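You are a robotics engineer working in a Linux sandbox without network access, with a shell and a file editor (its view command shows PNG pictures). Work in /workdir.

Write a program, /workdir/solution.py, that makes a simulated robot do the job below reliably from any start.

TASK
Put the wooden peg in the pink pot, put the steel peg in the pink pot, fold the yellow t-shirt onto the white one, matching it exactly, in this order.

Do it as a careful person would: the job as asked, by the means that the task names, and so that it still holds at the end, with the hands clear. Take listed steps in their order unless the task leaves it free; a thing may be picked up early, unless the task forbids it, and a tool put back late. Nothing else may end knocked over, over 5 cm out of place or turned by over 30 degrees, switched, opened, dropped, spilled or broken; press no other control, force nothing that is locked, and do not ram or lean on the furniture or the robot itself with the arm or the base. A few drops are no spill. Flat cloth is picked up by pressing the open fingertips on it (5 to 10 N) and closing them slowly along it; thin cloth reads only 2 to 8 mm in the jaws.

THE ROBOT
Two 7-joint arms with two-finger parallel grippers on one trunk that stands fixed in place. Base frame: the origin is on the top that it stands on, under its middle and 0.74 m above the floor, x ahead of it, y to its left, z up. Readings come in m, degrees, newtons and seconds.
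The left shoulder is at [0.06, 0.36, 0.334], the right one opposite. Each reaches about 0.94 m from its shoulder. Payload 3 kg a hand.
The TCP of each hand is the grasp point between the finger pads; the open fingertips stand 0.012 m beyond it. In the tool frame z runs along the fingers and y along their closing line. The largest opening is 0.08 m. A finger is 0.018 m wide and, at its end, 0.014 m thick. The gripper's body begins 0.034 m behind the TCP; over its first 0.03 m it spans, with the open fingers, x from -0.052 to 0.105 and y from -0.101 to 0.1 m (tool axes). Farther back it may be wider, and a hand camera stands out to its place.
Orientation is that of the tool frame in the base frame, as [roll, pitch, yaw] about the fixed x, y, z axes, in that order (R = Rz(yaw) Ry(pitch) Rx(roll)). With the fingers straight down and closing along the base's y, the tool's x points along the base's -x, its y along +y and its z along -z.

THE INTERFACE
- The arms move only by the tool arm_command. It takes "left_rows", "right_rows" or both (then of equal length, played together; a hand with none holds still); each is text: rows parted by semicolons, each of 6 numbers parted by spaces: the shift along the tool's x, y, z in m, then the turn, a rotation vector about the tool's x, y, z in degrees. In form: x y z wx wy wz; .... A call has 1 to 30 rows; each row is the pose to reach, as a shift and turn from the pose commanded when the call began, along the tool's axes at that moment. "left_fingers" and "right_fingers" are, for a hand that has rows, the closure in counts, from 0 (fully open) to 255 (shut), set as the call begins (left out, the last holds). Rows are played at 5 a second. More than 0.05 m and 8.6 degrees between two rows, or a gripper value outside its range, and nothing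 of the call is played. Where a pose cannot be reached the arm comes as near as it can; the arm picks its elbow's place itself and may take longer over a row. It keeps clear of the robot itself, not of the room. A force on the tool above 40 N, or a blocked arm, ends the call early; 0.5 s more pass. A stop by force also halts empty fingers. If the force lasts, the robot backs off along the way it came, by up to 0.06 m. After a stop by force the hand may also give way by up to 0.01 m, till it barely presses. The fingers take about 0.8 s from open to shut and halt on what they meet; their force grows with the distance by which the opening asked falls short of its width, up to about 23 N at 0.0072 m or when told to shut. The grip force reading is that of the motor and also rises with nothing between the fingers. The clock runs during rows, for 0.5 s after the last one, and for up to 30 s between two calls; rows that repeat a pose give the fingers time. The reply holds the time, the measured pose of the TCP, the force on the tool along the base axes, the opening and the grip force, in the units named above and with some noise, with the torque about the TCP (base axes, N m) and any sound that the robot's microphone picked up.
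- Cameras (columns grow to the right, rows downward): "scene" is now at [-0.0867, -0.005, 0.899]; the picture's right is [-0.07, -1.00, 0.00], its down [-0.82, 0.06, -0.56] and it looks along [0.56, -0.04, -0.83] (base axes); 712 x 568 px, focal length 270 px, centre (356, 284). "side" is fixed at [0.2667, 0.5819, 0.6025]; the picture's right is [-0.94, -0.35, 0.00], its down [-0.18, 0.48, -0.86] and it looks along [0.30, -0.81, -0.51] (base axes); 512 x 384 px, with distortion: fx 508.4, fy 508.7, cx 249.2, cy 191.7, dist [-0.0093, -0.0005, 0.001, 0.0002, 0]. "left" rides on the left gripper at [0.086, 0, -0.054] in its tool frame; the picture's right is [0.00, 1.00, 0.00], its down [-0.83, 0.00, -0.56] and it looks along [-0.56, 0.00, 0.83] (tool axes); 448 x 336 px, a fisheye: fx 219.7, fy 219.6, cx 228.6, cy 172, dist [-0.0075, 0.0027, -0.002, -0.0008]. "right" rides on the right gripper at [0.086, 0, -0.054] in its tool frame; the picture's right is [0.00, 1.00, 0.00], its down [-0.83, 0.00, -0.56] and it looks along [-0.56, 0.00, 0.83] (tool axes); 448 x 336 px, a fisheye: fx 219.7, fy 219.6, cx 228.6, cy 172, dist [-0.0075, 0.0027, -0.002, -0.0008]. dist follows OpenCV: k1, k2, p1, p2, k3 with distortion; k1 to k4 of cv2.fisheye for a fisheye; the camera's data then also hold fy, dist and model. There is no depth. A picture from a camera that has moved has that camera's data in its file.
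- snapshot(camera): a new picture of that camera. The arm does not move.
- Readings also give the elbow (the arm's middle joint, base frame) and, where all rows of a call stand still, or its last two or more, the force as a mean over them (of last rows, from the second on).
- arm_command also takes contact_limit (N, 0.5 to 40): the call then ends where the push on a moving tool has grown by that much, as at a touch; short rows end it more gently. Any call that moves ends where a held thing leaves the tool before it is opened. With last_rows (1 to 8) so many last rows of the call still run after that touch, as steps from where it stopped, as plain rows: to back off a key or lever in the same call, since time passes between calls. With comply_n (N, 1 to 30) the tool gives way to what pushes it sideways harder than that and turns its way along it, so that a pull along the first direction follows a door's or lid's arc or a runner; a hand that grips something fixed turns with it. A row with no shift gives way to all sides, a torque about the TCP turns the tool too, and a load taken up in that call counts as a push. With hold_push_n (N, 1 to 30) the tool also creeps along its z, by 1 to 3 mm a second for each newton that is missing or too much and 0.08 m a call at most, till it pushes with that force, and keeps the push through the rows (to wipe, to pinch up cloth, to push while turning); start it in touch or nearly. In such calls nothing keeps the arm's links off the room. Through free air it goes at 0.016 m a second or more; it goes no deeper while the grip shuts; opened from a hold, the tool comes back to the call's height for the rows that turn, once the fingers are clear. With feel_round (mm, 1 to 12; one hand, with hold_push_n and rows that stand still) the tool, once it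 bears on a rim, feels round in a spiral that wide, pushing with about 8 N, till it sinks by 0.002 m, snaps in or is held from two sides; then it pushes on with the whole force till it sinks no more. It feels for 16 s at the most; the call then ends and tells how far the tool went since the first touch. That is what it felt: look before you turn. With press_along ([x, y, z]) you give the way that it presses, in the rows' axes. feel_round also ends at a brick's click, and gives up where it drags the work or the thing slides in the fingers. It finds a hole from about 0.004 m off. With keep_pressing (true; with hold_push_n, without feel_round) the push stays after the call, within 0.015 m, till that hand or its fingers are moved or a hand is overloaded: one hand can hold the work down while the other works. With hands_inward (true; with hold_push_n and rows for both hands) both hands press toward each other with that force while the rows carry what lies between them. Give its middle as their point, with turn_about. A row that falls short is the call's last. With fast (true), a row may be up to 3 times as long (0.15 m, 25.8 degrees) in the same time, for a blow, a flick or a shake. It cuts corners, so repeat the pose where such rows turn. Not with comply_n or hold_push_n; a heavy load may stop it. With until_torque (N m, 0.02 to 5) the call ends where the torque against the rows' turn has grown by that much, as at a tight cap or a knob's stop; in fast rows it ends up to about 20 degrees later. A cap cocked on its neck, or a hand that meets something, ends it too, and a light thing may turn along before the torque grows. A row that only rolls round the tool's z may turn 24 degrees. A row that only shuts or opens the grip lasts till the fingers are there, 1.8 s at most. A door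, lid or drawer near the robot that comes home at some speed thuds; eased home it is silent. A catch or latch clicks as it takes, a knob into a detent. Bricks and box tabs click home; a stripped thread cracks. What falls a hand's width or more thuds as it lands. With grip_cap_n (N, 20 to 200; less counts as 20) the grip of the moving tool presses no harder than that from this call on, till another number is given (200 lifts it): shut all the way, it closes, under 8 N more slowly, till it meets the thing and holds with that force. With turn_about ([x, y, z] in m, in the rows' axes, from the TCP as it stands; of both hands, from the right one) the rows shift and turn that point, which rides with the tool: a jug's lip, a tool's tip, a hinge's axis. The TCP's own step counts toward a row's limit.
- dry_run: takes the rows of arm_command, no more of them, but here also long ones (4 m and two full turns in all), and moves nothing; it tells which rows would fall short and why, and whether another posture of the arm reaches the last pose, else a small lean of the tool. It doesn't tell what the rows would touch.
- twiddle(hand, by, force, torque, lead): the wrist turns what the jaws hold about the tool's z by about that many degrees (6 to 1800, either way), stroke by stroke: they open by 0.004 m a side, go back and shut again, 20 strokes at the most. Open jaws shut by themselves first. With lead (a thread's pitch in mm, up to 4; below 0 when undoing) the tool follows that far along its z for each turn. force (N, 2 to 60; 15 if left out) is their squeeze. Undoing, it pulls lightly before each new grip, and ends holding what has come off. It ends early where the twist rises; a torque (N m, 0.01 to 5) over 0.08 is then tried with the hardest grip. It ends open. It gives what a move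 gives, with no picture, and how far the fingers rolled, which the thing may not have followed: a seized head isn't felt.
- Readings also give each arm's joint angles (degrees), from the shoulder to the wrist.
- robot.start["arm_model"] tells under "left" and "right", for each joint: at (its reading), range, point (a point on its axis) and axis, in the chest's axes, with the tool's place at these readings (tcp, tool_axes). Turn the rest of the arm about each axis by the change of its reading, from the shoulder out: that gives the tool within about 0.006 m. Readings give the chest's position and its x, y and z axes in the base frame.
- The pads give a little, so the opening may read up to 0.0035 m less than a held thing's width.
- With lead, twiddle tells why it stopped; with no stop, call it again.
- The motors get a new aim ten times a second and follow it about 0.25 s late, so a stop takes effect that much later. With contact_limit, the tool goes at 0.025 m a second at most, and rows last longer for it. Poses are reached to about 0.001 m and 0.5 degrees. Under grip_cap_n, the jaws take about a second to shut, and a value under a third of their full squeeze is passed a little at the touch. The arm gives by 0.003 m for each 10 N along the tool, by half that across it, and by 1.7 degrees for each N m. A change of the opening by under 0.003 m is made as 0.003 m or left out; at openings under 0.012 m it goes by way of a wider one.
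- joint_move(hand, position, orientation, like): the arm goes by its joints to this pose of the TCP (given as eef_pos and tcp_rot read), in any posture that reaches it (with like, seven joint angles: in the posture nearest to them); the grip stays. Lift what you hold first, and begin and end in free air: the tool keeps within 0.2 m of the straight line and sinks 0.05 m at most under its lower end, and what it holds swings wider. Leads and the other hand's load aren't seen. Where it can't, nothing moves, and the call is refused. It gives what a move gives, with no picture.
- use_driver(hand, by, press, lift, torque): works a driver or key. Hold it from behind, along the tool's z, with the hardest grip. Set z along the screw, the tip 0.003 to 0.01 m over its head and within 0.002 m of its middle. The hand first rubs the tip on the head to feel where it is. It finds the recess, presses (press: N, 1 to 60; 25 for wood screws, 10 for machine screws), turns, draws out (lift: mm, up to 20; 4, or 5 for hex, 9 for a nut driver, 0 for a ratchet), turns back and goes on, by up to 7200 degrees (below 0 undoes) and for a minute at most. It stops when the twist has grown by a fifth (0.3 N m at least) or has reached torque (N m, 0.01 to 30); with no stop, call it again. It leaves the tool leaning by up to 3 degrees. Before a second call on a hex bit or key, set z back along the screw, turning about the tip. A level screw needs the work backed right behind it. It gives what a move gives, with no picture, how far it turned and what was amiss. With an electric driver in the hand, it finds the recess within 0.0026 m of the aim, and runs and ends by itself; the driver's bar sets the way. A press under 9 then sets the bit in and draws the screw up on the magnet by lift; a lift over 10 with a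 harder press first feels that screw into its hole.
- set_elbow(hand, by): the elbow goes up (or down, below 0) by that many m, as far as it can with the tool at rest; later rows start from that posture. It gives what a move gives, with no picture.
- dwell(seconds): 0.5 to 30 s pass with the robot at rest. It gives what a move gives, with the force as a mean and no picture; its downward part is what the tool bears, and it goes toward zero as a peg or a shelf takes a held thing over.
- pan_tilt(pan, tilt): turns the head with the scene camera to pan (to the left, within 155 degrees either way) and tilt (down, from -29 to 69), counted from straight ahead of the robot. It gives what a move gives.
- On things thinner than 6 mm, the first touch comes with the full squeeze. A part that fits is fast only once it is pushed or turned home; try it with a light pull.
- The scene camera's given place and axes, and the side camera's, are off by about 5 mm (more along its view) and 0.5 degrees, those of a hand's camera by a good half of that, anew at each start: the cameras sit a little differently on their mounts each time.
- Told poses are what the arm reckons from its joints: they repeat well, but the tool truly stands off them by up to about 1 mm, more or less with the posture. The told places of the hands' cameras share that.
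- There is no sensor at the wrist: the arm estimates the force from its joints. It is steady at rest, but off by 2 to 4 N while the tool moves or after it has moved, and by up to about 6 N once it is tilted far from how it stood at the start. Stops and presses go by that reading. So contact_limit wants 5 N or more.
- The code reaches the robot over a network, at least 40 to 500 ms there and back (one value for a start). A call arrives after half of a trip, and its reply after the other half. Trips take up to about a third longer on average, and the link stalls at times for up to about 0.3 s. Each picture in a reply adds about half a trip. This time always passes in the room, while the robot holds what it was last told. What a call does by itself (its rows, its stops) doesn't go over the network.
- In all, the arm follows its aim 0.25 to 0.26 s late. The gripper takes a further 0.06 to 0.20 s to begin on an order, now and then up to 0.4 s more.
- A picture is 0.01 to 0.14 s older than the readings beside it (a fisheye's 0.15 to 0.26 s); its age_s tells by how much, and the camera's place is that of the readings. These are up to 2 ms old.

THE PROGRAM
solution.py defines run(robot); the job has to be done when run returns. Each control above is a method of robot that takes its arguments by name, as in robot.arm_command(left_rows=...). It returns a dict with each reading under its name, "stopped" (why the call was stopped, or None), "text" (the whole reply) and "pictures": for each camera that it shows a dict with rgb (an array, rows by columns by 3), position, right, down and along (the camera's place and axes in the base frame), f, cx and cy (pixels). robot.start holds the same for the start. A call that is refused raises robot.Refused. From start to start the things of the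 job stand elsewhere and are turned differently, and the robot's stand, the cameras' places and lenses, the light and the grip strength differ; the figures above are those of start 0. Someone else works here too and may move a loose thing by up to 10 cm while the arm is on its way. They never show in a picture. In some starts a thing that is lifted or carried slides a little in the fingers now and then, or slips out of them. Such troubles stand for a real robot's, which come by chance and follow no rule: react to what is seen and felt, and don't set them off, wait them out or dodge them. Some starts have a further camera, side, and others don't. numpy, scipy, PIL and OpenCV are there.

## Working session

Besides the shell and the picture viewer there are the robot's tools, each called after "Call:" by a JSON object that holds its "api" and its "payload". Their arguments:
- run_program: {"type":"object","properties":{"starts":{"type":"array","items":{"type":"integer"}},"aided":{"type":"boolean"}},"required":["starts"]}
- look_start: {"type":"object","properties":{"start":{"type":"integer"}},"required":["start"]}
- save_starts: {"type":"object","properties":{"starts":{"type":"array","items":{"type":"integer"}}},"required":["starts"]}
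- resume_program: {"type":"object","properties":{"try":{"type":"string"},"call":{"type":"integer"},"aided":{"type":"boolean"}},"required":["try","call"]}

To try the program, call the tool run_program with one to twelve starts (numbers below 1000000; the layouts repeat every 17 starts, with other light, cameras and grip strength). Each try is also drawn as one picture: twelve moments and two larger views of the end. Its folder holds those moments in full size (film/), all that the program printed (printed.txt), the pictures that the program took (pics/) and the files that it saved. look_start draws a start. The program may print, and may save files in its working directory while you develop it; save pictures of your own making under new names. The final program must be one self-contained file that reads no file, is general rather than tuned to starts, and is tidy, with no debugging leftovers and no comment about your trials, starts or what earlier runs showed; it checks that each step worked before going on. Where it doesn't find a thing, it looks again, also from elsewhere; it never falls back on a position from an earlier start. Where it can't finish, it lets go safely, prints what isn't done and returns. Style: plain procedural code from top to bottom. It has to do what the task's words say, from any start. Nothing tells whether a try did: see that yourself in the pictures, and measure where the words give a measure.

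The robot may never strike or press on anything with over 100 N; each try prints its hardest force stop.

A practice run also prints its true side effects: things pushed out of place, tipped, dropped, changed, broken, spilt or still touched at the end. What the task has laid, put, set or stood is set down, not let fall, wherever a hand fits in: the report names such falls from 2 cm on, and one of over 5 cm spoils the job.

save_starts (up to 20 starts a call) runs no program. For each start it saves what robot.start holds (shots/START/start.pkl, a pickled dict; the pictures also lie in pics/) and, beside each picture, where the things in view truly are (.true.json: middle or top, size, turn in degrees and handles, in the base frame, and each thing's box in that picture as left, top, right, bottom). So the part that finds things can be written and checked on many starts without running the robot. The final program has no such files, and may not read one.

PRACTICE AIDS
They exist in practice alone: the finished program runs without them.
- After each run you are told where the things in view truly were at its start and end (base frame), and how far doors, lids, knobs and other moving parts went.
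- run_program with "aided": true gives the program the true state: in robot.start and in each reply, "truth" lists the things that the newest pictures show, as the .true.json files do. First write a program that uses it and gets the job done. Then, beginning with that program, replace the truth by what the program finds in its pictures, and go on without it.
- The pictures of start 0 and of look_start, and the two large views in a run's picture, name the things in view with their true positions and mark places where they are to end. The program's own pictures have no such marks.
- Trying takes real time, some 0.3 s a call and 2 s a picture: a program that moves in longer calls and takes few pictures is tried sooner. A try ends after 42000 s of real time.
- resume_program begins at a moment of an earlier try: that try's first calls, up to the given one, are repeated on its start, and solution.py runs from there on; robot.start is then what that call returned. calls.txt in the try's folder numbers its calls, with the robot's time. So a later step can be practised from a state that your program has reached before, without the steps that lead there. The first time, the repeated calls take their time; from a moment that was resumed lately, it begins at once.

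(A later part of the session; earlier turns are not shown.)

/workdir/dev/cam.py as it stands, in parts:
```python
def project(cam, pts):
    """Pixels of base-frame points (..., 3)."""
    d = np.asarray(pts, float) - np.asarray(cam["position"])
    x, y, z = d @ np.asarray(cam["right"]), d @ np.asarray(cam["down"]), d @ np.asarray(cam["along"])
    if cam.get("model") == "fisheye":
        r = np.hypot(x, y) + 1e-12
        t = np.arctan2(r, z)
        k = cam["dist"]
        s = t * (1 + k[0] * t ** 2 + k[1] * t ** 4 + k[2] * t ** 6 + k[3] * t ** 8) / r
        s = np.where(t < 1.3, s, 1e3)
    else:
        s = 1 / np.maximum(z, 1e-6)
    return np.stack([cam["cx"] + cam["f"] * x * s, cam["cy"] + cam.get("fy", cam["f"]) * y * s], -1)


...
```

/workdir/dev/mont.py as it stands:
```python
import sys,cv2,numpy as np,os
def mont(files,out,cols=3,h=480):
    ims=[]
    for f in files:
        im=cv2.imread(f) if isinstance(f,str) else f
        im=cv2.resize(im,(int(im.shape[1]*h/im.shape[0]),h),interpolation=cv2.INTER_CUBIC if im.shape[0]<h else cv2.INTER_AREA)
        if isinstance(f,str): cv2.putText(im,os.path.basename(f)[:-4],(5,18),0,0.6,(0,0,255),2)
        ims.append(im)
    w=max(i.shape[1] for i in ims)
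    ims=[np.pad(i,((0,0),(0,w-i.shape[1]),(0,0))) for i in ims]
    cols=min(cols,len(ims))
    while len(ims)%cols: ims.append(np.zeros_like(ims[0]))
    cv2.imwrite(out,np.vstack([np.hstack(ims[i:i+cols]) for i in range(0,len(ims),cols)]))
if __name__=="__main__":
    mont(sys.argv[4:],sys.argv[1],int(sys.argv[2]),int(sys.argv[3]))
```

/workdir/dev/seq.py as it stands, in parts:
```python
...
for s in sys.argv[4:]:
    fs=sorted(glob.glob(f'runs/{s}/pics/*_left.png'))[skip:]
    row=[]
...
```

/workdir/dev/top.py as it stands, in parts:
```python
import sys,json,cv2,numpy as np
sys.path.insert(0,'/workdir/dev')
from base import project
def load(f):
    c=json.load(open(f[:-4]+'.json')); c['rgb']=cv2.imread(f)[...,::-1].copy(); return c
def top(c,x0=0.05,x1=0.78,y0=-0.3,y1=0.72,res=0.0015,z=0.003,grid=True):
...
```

View /workdir/v/m.png

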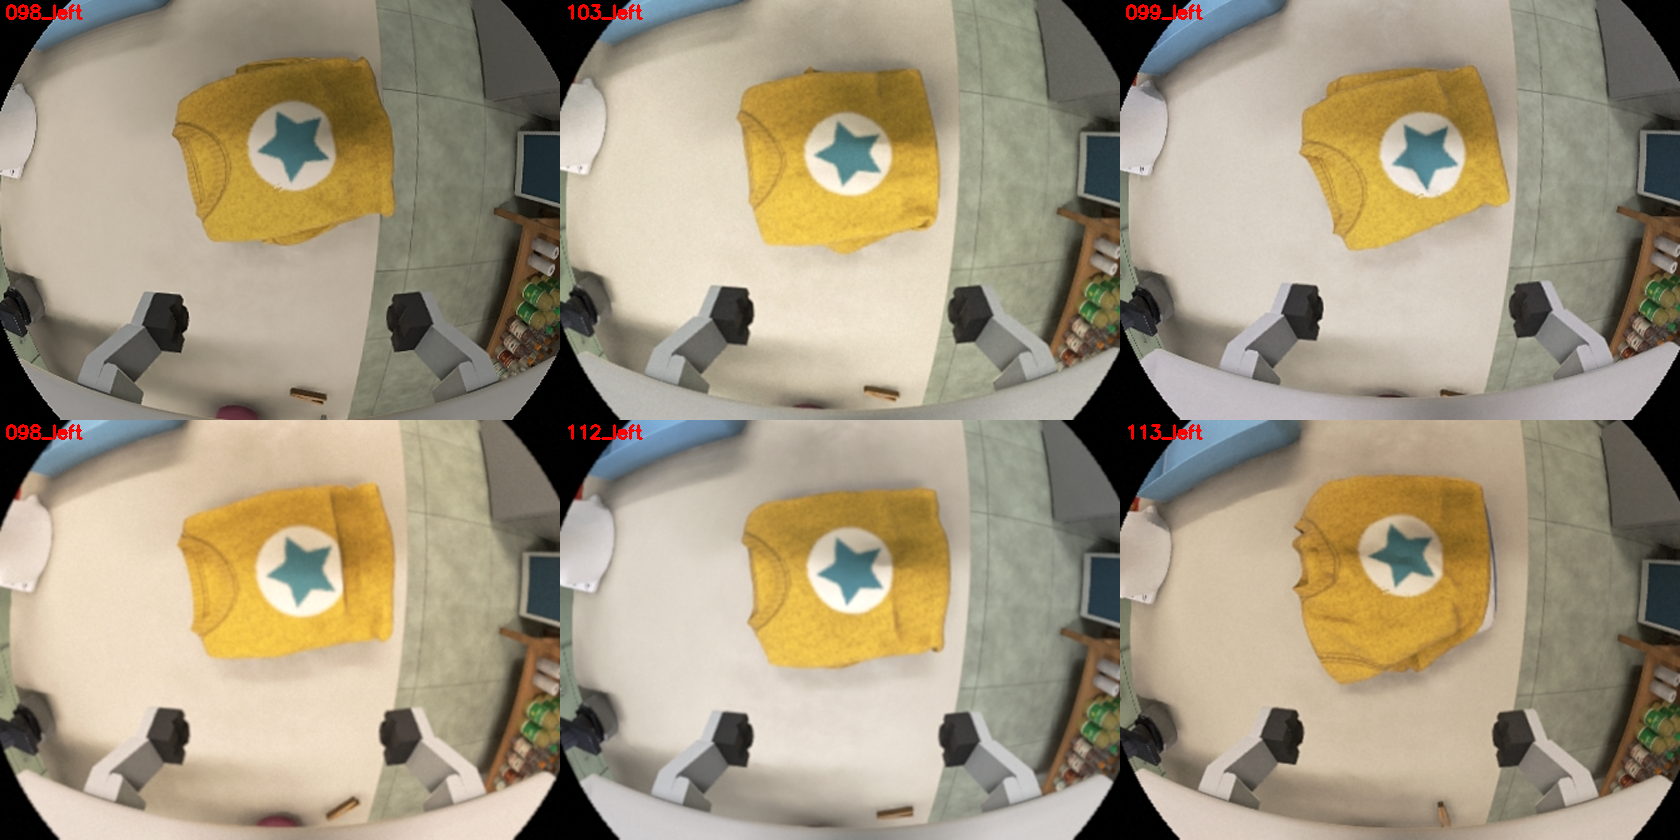

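```bash
cd /workdir && f=""; for s in 8 25 4 14 2 5; do f="$f $(ls runs/009_start$s/pics/*_side.png | tail -4)"; done; python3 dev/mont.py v/m.png 4 300 $f
cat > dev/t5.py <<'E'
import sys,glob,re,ast; sys.path.insert(0,'/workdir/dev')
from top import *
from mont import mont
ims=[]
for s in sys.argv[1:]:
    L=open(f'runs/{s}/log.txt').read().split('\n')
    i=[k for k,l in enumerate(L) if l.startswith('[on pile]')][0]
    w=ast.literal_eval(L[i+1]); y=ast.literal_eval(L[i-1][L[i-1].index('{'):])
    print(s,y)
    f=sorted(glob.glob(f'runs/{s}/pics/*_left.png'))[-3]
    c=load(f); p=w['centre']; res=0.0007
    im=top(c,x0=p[0]-0.18,x1=p[0]+0.18,y0=p[1]-0.18,y1=p[1]+0.18,res=res,z=0.052,grid=False)
    a=np.radians(w['yaw']-90); R=np.array([[np.cos(a),-np.sin(a)],[np.sin(a),np.cos(a)]])
    for d,col in((0,(255,0,0)),(0.015,(0,0,255))):
        q=np.array([[1,1],[1,-1],[-1,-1],[-1,1]])*[0.1145+d,0.0945+d]@R.T
        cv2.polylines(im,[np.int32(np.c_[(0.18-q[:,1])/res,(0.18-q[:,0])/res])],True,col,1)
    cv2.putText(im,s,(5,18),0,0.6,(0,0,255),2); ims.append(im)
mont(ims,'v/m2.png',3,514)
E
python3 dev/t5.py 009_start8 009_start25 009_start4 009_start14 009_start2 009_start5
```

```text
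009_start8 {'centre': [0.591, 0.274, 0.055], 'corners': [[0.668, 0.378, 0.059], [0.449, 0.337, 0.036], [0.487, 0.165, 0.044], [0.701, 0.201, 0.057]], 'top_z': 0.079, 'own_corners': [[0.548, 0.178, 0.047], [0.528, 0.338, 0.056], [0.558, 0.29, 0.055], [0.578, 0.213, 0.059]], 'lies_open': 0.32, 'neck': [0.46, 0.248, 0.04]}
009_start25 {'centre': [0.549, 0.26, 0.053], 'corners': [[0.632, 0.365, 0.06], [0.427, 0.341, 0.04], [0.45, 0.155, 0.038], [0.652, 0.182, 0.05]], 'top_z': 0.077, 'own_corners': [[0.494, 0.16, 0.013], [0.456, 0.314, 0.048], [0.51, 0.354, 0.054], [0.49, 0.179, 0.043]], 'lies_open': 0.31, 'neck': [0.429, 0.261, 0.032]}
009_start4 {'centre': [0.558, 0.27, 0.055], 'corners': [[0.63, 0.372, 0.055], [0.43, 0.322, 0.045], [0.482, 0.153, 0.054], [0.671, 0.215, 0.068]], 'top_z': 0.076, 'own_corners': [[0.485, 0.177, 0.043], [0.463, 0.299, 0.046], [0.534, 0.315, 0.062], [0.557, 0.22, 0.051]], 'lies_open': 0.28, 'neck': [0.451, 0.225, 0.043]}
009_start14 {'centre': [0.559, 0.268, 0.057], 'corners': [[0.639, 0.368, 0.064], [0.419, 0.332, 0.05], [0.445, 0.165, 0.048], [0.658, 0.19, 0.059]], 'top_z': 0.079, 'own_corners': [[0.501, 0.215, 0.056], [0.512, 0.308, 0.046], [0.505, 0.33, 0.049], [0.535, 0.214, 0.059]], 'lies_open': 0.3, 'neck': [0.425, 0.252, 0.043]}
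009_start2 {'centre': [0.548, 0.266, 0.055], 'corners': [[0.633, 0.365, 0.07], [0.412, 0.34, 0.032], [0.438, 0.154, 0.04], [0.648, 0.179, 0.061]], 'top_z': 0.08, 'own_corners': [[0.498, 0.178, 0.046], [0.503, 0.322, 0.043], [0.504, 0.325, 0.051], [0.5, 0.27, 0.043]], 'lies_open': 0.32, 'neck': [0.416, 0.261, 0.029]}
009_start5 {'centre': [0.519, 0.297, 0.05], 'corners': [[0.621, 0.393, 0.062], [0.418, 0.39, 0.023], [0.452, 0.145, 0.025], [0.622, 0.222, 0.047]], 'top_z': 0.077, 'own_corners': [[0.473, 0.19, 0.016], [0.449, 0.383, 0.037], [0.504, 0.368, 0.056], [0.429, 0.2, 0.018]], 'lies_open': 0.35, 'neck': [0.401, 0.32, 0.022]}
```

View /workdir/v/m.png

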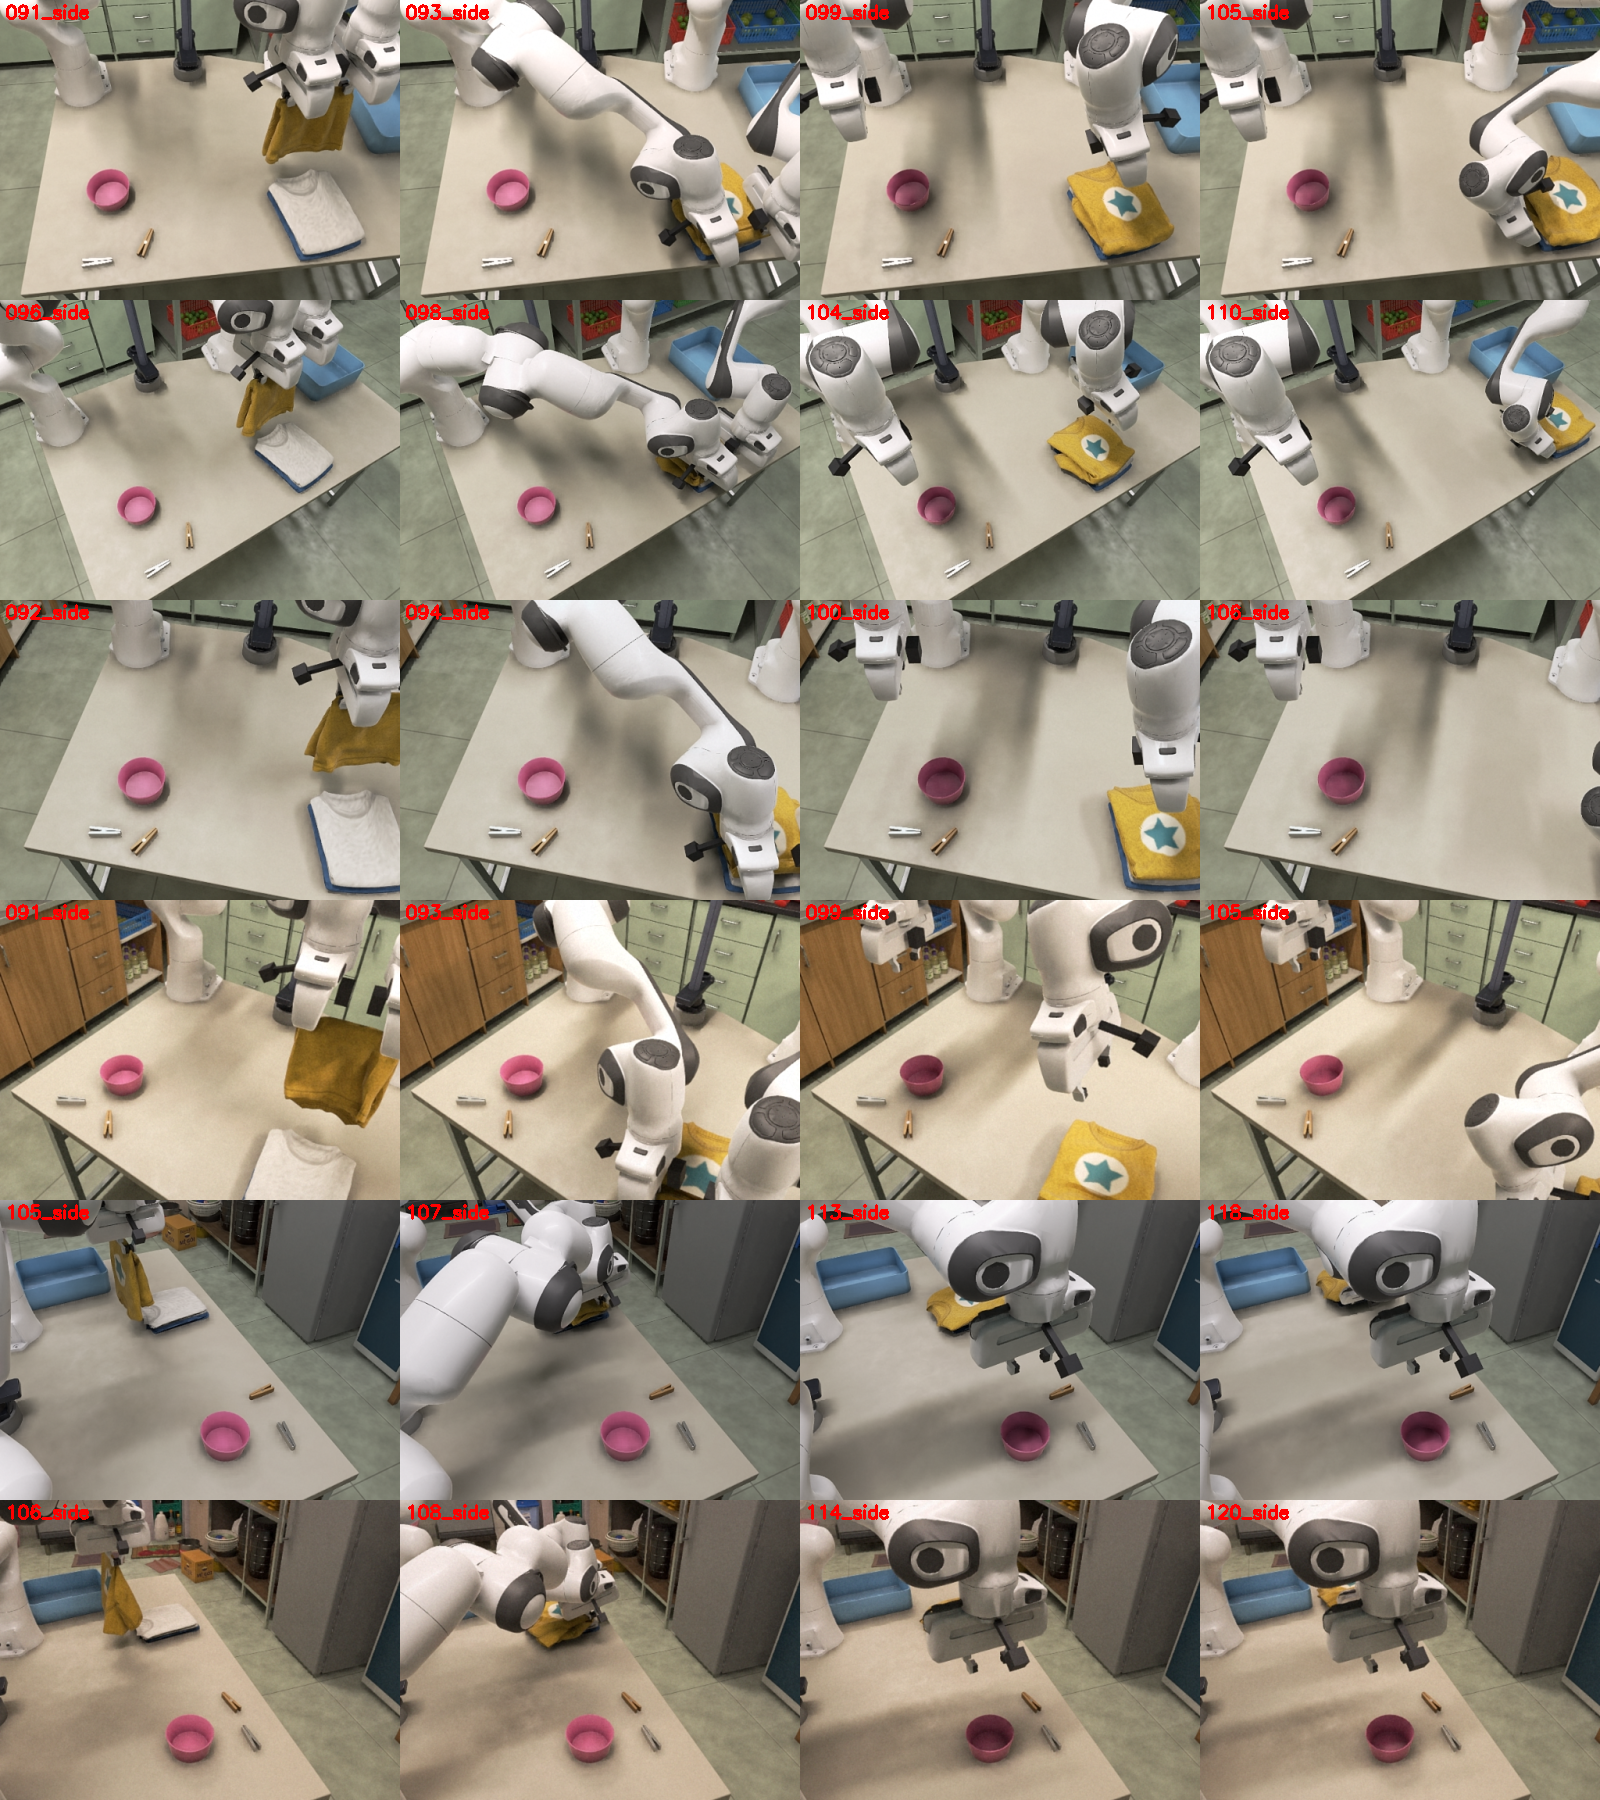

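View /workdir/v/m2.png

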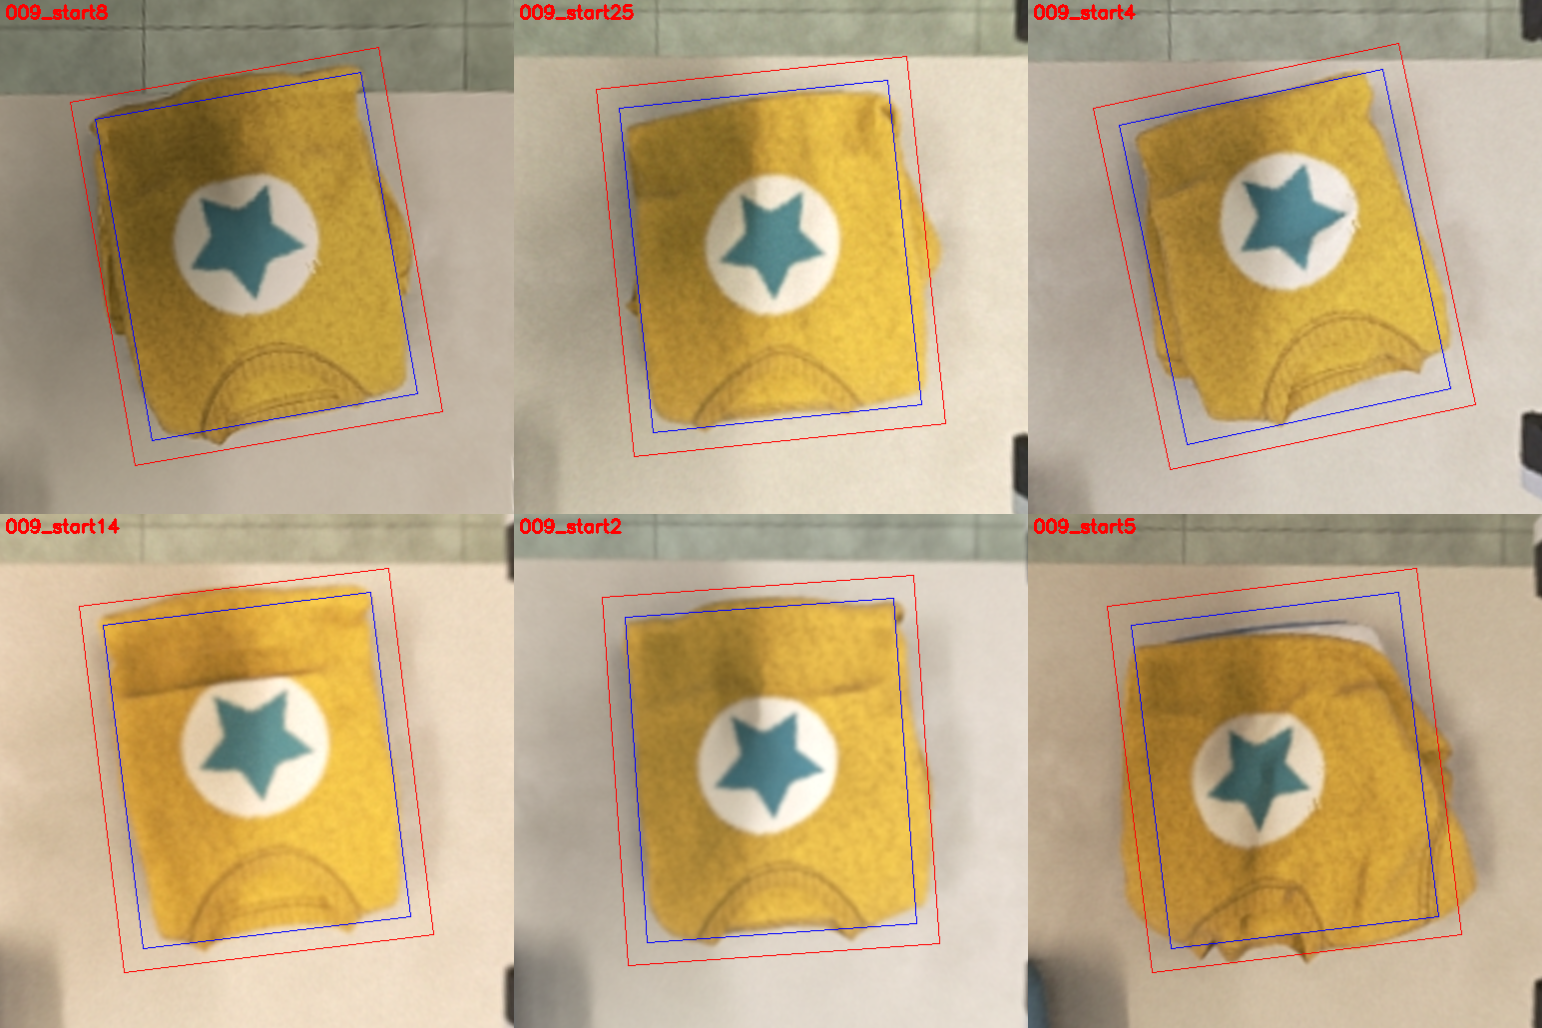

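```bash
cd /workdir && cat > dev/seq.py <<'E'
import sys,glob; sys.path.insert(0,'/workdir/dev')
from top import *
from mont import mont
ims=[]
N=int(sys.argv[2]); skip=int(sys.argv[3])
for s in sys.argv[4:]:
    fs=[f for f in sorted(glob.glob(f'runs/{s}/pics/*_left.png'))[1:] if load(f)['position'][2]>0.3 and load(f)['along'][2]<-0.93]
    fs=fs[:len(fs)-skip]
    row=[]
    for f in fs[-N:]:
        c=load(f); p=c['position']; w=min(0.32,p[2]*0.6)
        im=top(c,x0=p[0]-w,x1=p[0]+w,y0=p[1]-w,y1=p[1]+w,res=w/178,z=0.05 if p[1]>0.4 else 0.005); cv2.putText(im,s+' '+f.split('/')[-1][:3],(25,18),0,0.5,(0,0,255),1); row.append(cv2.resize(im,(355,355)))
    while len(row)<N: row.append(np.zeros_like(row[0]))
    ims+=row
mont(ims,sys.argv[1],N,min(355,1980//N))
E
python3 dev/seq.py v/m.png 7 2 009_start8 009_start25 009_start4 009_start14 009_start2 009_start5
```

```text
(no output)
```

View /workdir/v/m.png

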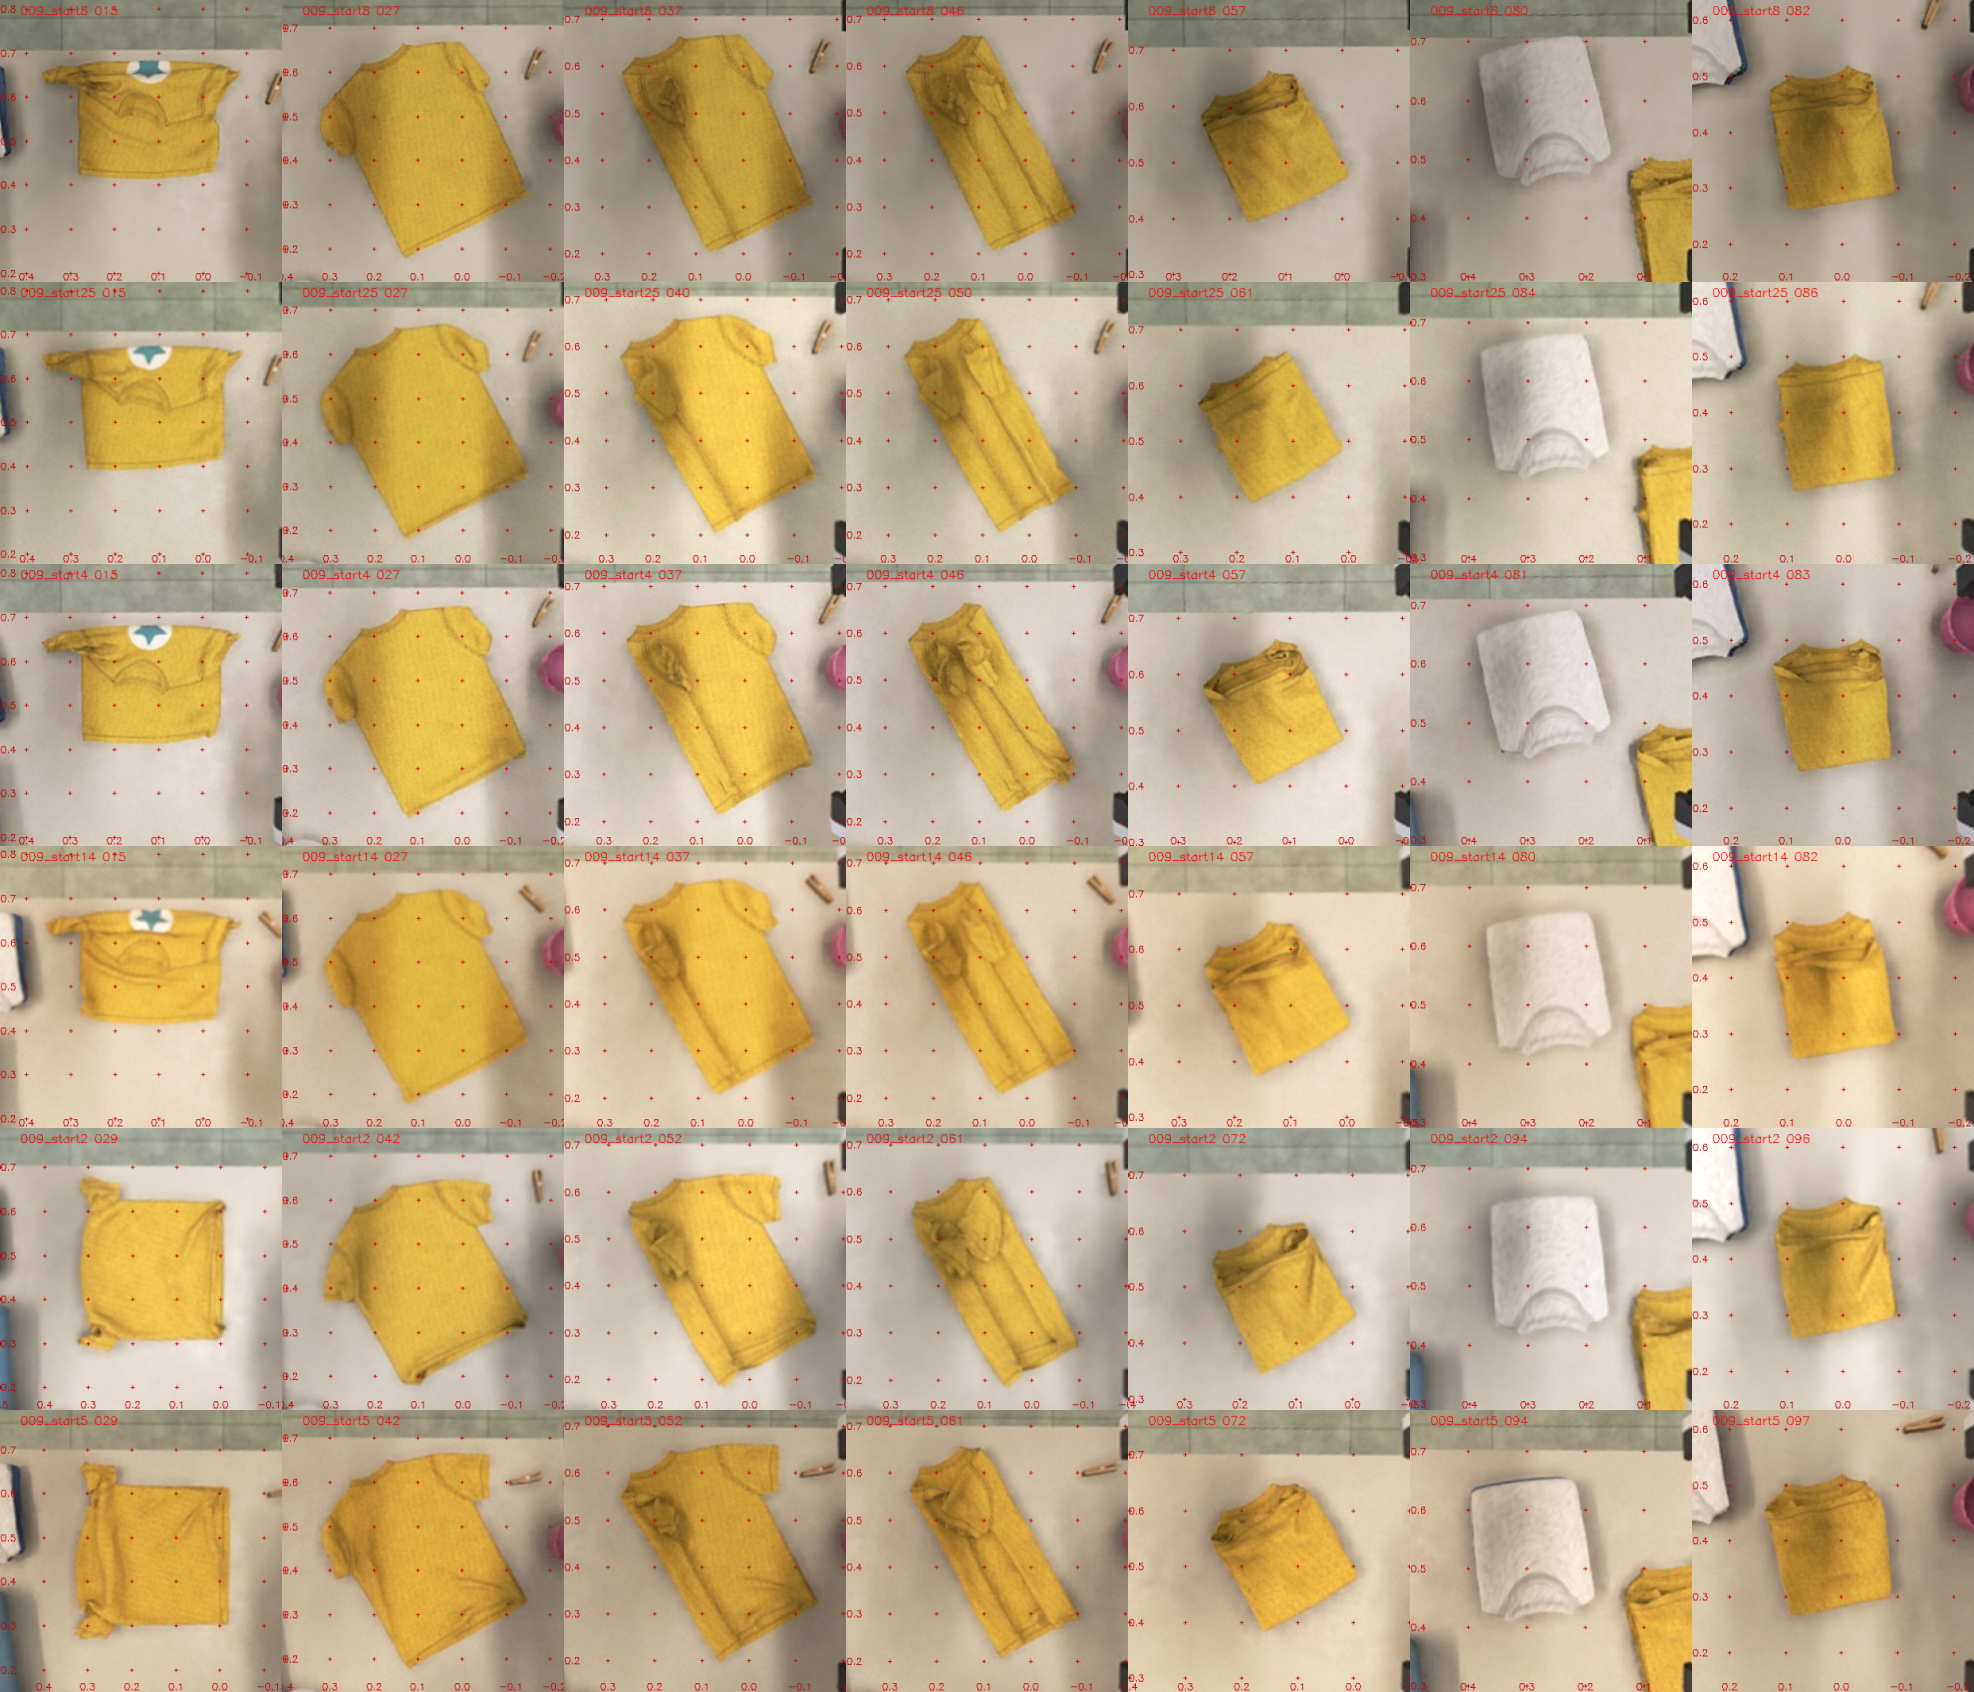

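```bash
cd /workdir && python3 - <<'E'
import json,glob
for s in (0,1,15):
    for f in glob.glob(f'shots/{s}/pics/*scene.true.json'):
        print(s,json.dumps(json.load(open(f)))[:1500])
E
python3 dev/mont.py v/m.png 2 568 shots/0/pics/000_scene.png shots/15/pics/000_scene.png; cat dev/fake2.py dev/fake.py dev/t4.py
```

```text
0 {"time_s": 0.0, "things": [{"name": "wooden peg", "centre": [0.642, -0.232, 0.008], "size": [0.072, 0.019, 0.016], "yaw": 88.0, "tilt": 0, "foot_top_z": [0.0, 0.016], "box": [388, 255, 405, 260]}, {"name": "pink pot", "centre": [0.456, -0.303, 0.025], "size": [0.11, 0.11, 0.051], "yaw": -18.0, "tilt": 0, "foot_top_z": [0.0, 0.051], "box": [409, 276, 439, 305]}, {"name": "steel peg", "centre": [0.62, -0.354, 0.008], "size": [0.072, 0.019, 0.016], "yaw": 94.0, "tilt": 0, "foot_top_z": [0.0, 0.016], "box": [417, 257, 435, 263]}, {"name": "yellow t-shirt", "centre": [0.523, 0.079, 0.032], "corners": [[0.452, 0.179, 0.004], [0.422, 0.13, 0.004], [0.571, -0.038, 0.008], [0.622, 0.035, 0.002]], "top_z": 0.111, "own_corners": [[0.444, 0.075, 0.001], [0.516, 0.083, 0.001], [0.572, -0.019, 0.001], [0.468, 0.156, 0.001]], "lies_open": 0.2, "neck": [0.607, 0.057, 0.005], "box": [298, 261, 352, 308]}, {"name": "folded white t-shirt", "centre": [0.566, 0.453, 0.031], "size": [0.189, 0.229, 0.021], "yaw": 89.0, "tilt": 0, "foot_top_z": [0.021, 0.042], "box": [200, 256, 254, 302]}]}
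1 {"time_s": 0.0, "things": [{"name": "wooden peg", "centre": [0.646, -0.149, 0.008], "size": [0.072, 0.019, 0.016], "yaw": -71.0, "tilt": 0, "foot_top_z": [0.0, 0.016], "box": [378, 259, 395, 269]}, {"name": "pink pot", "centre": [0.513, -0.149, 0.025], "size": [0.11, 0.11, 0.051], "yaw": -68.0, "tilt": 0, "foot_top_z": [0.0, 0.051], "box": [376, 273, 406, 303]}, {"name": "steel peg", "centre": [0.614, -0.293, 0.008], "size": [0.072, 0.019, 0.016], "yaw": 85.0, "tilt": 0, "foot_top_z": [0.0, 0.016], "box": [415, 266, 434, 272]}, {"name": "yellow t-shirt", "centre": [0.523, 0.179, 0.032], "corners": [[0.452, 0.279, 0.004], [0.422, 0.23, 0.004], [0.571, 0.062, 0.008], [0.622, 0.135, 0.002]], "top_z": 0.111, "own_corners": [[0.444, 0.175, 0.001], [0.516, 0.183, 0.001], [0.572, 0.081, 0.001], [0.468, 0.256, 0.001]], "lies_open": 0.2, "neck": [0.607, 0.157, 0.005], "box": [273, 265, 334, 316]}]}
15 {"time_s": 0.0, "things": [{"name": "wooden peg", "centre": [0.219, -0.171, 0.008], "size": [0.072, 0.019, 0.016], "yaw": 38.0, "tilt": 0, "foot_top_z": [0.0, 0.016], "box": [382, 277, 401, 295]}, {"name": "pink pot", "centre": [0.083, -0.096, 0.025], "size": [0.11, 0.11, 0.051], "yaw": 38.0, "tilt": 0, "foot_top_z": [0.0, 0.051], "box": [356, 308, 393, 345]}, {"name": "steel peg", "centre": [0.151, -0.259, 0.008], "size": [0.072, 0.019, 0.016], "yaw": 45.0, "tilt": 0, "foot_top_z": [0.0, 0.016], "box": [411, 294, 433, 311]}, {"name": "yellow t-shirt", "centre": [0.338, 0.102, 0.032], "corners": [[0.387, 0.219, 0.008], [0.299, 0.203, 0.002], [0.317, -0.018, 0.004], [0.373, -0.006, 0.004]], "top_z": 0.111, "own_corners": [[0.397, 0.049, 0.001], [0.34, 0.094, 0.001], [0.372, 0.206, 0.001], [0.322, 0.009, 0.001]], "lies_open": 0.2, "neck": [0.294, 0.177, 0.005], "box": [268, 238, 341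, 286]}, {"name": "folded white t-shirt", "centre": [0.636, 0.349, 0.031], "size": [0.189, 0.229, 0.021], "yaw": 46.0, "tilt": 0, "foot_top_z": [0.021, 0.042], "box": [194, 165, 266, 224]}, {"name": "folded blue t-shirt", "centre": [0.634, 0.346, 0.01], "size": [0.189, 0.229, 0.021], "yaw": 44.0, "tilt": 0, "foot_top_z": [-0.002, 0.022], "box": [202, 187, 270, 227]}]}
"""Fake robot with a drawn shirt, to catch slips in the code."""
import sys,os,importlib; sys.path[:0]=['/workdir/dev','/workdir']
from fake import *
import cv2
SH=np.array([(0,.156),(.26,.156),(.26,.2),(.335,.232),(.42,.06),(.435,.05),(.435,-.05),(.42,-.06),(.335,-.232),(.26,-.2),(.26,-.156),(0,-.156)])
def clip(lo,hi,s1=1): return np.c_[np.minimum(SH[:,0],s1),np.clip(SH[:,1],lo,hi)]
def fake_shirt(M,poly,o,a):
    pts=M.placed(poly,np.array(o),a); m=np.zeros(M.GRID.shape[:2],np.uint8)
    cv2.fillPoly(m,[np.array(M.cell_of(pts)).T[:,::-1].astype(np.int32)],1); m=m>0
    return dict(mask=m,points=M.GRID[m],area=m.sum()*4e-6,print=np.zeros((0,2)),cut=False)
if __name__=='__main__':
  for k in (8,25,4,14,2,5):
    import solution as M; importlib.reload(M)
    os.makedirs(f'/tmp/f_start{k}',exist_ok=True); os.chdir(f'/tmp/f_start{k}')
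    R=np.array([(-.11,.09),(.11,.09),(.11,-.09),(-.11,-.09)])
    seq=[(np.array([(0,.12),(.08,0),(0,-.12),(-.08,0)]),(.52,.17),31),(clip(-1,1,.28),(.38,.14),0)]
    if k in(2,5): seq+=[(clip(-1,1,.3),(.47,0.0),90)]
    seq+=[(p,(.25,-.01),28) for p in (SH,clip(-1,.09),clip(-.09,.09),clip(-.09,.09,.22))]+[(R,(.55,.33),0)]*(k==14)+[(R,(.55,.5),5)]*6
    M.find_shirt=lambda *a,**kw: fake_shirt(M,*seq.pop(0))
    F=Fake(k%17); F.truth=[dict(name='folded white',centre=[0.55,0.55,0],yaw=92)]
    F.snapshot=lambda camera: dict(F.r,truth=F.truth)
    M.run(F); print(k,round(F.t),F.log[::3])
"""A kinematic stand-in for the robot: checks rows and catches slips in the code before a real try."""
import numpy as np, pickle, json, os, sys
from scipy.spatial.transform import Rotation as Rot
class Fake:
    class Refused(Exception): pass
    def __init__(s, start, truths=None):
        s.start=pickle.load(open(f'/workdir/shots/{start}/start.pkl','rb'))
        s.truth=json.load(open(f'/workdir/shots/{start}/pics/000_scene.true.json'))['things']
        s.start['truth']=s.truth
        s.r=dict(s.start); s.t=0; s.truths=truths or []; s.log=[]
        s.p={h:np.array(s.r[h+'_eef_pos']) for h in ('left','right')}
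        s.R={h:Rot.from_euler('xyz',s.r[h+'_tcp_rot'],degrees=True) for h in ('left','right')}
        s.yaw={h:0.0 for h in s.p}
    def arm_command(s,**a):
        n=None
        for h in s.p:
            if h+'_rows' not in a:
                assert h+'_fingers' not in a; continue
            rows=np.array([[float(v) for v in r.split()] for r in a[h+'_rows'].split(';')])
            assert 1<=len(rows)<=30 and n in (None,len(rows)); n=len(rows)
            k=3 if a.get('fast') else 1
            pp,pr=np.zeros(3),Rot.identity()
            for r in rows:
                R=Rot.from_rotvec(r[3:],degrees=True)
                assert np.linalg.norm(r[:3]-pp)<=0.05*k,(h,r,pp)
                assert np.degrees((pr.inv()*R).magnitude())<=8.6*k,(h,np.degrees((pr.inv()*R).magnitude()))
                pp,pr=r[:3],R
                M=(s.R[h]*R).as_matrix(); y=np.degrees(np.arctan2(-M[1,0],-M[0,0]))
                s.yaw[h]+=(y-s.yaw[h]+180)%360-180
                p=s.p[h]+s.R[h].apply(pp); sg=1 if h=='left' else -1
                d=p[:2]-[0.06,0.36*sg]; q7=sg*(s.yaw[h]-np.degrees(np.arctan2(d[1],d[0])))
                d=d-0.21*M[:2,2]
                if not -200<q7<110 or not 0.325<np.hypot(*d)<0.785-max(0,p[2]-0.15)**2: s.log.append((round(s.t,1),h,p.round(2).tolist(),round(q7),round(np.hypot(*d),2)))
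            s.p[h]=p; s.R[h]=s.R[h]*pr
            s.r[h+'_eef_pos']=p.tolist(); s.r[h+'_tcp_rot']=s.R[h].as_euler('xyz',degrees=True).tolist()
            s.r[h+'_joint angles']=[0]*6+[q7]
            if h+'_fingers' in a: s.r[h+'_gripper_width']=max(0.005,0.08*(1-a[h+'_fingers']/255))
        s.t+=n*0.2+0.8; s.r['time_s']=s.t
        return dict(s.r)
    def snapshot(s,camera):
        if camera=='left' and s.truths: s.truth=s.truths.pop(0)
        return dict(s.r,truth=s.truth)
    def dwell(s,seconds): return dict(s.r)
    def pan_tilt(s,**a): return dict(s.r)
from fake2 import *
for k in (8,2):
    import solution as M; importlib.reload(M)
    os.makedirs(f'/tmp/f_start{k}',exist_ok=True); os.chdir(f'/tmp/f_start{k}')
    R=np.array([(-.11,.09),(.11,.09),(.11,-.09),(-.11,-.09)])
    seq=[(np.array([(0,.12),(.08,0),(0,-.12),(-.08,0)]),(.52,.17),31),(clip(-1,1,.28),(.36,.14),0)]
    if k==2: seq+=[(clip(-1,1,.3),(.47,-0.01),90)]
    seq+=[(p,(.255,-.01),28) for p in (SH,clip(-1,.09),clip(-.09,.09))]+[(R,(.535,.14),28),(R,(.375,.015),12)]+[(R,(.53,.26),5)]*3
    M.find_shirt=lambda *a,**kw: fake_shirt(M,*seq.pop(0))
    M.teal=lambda cam: np.full((800,800),k==8)
    F=Fake(k%17); n=[0]
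    def sn(camera):
        n[0]+=1; return dict(F.r,truth=[dict(name='folded white',centre=[0.55,0.55,0] if n[0]<3 else [0.53,0.26,0],yaw=95)])
    F.snapshot=sn
    M.run(F); print(k,round(F.t),F.log[::3])
```

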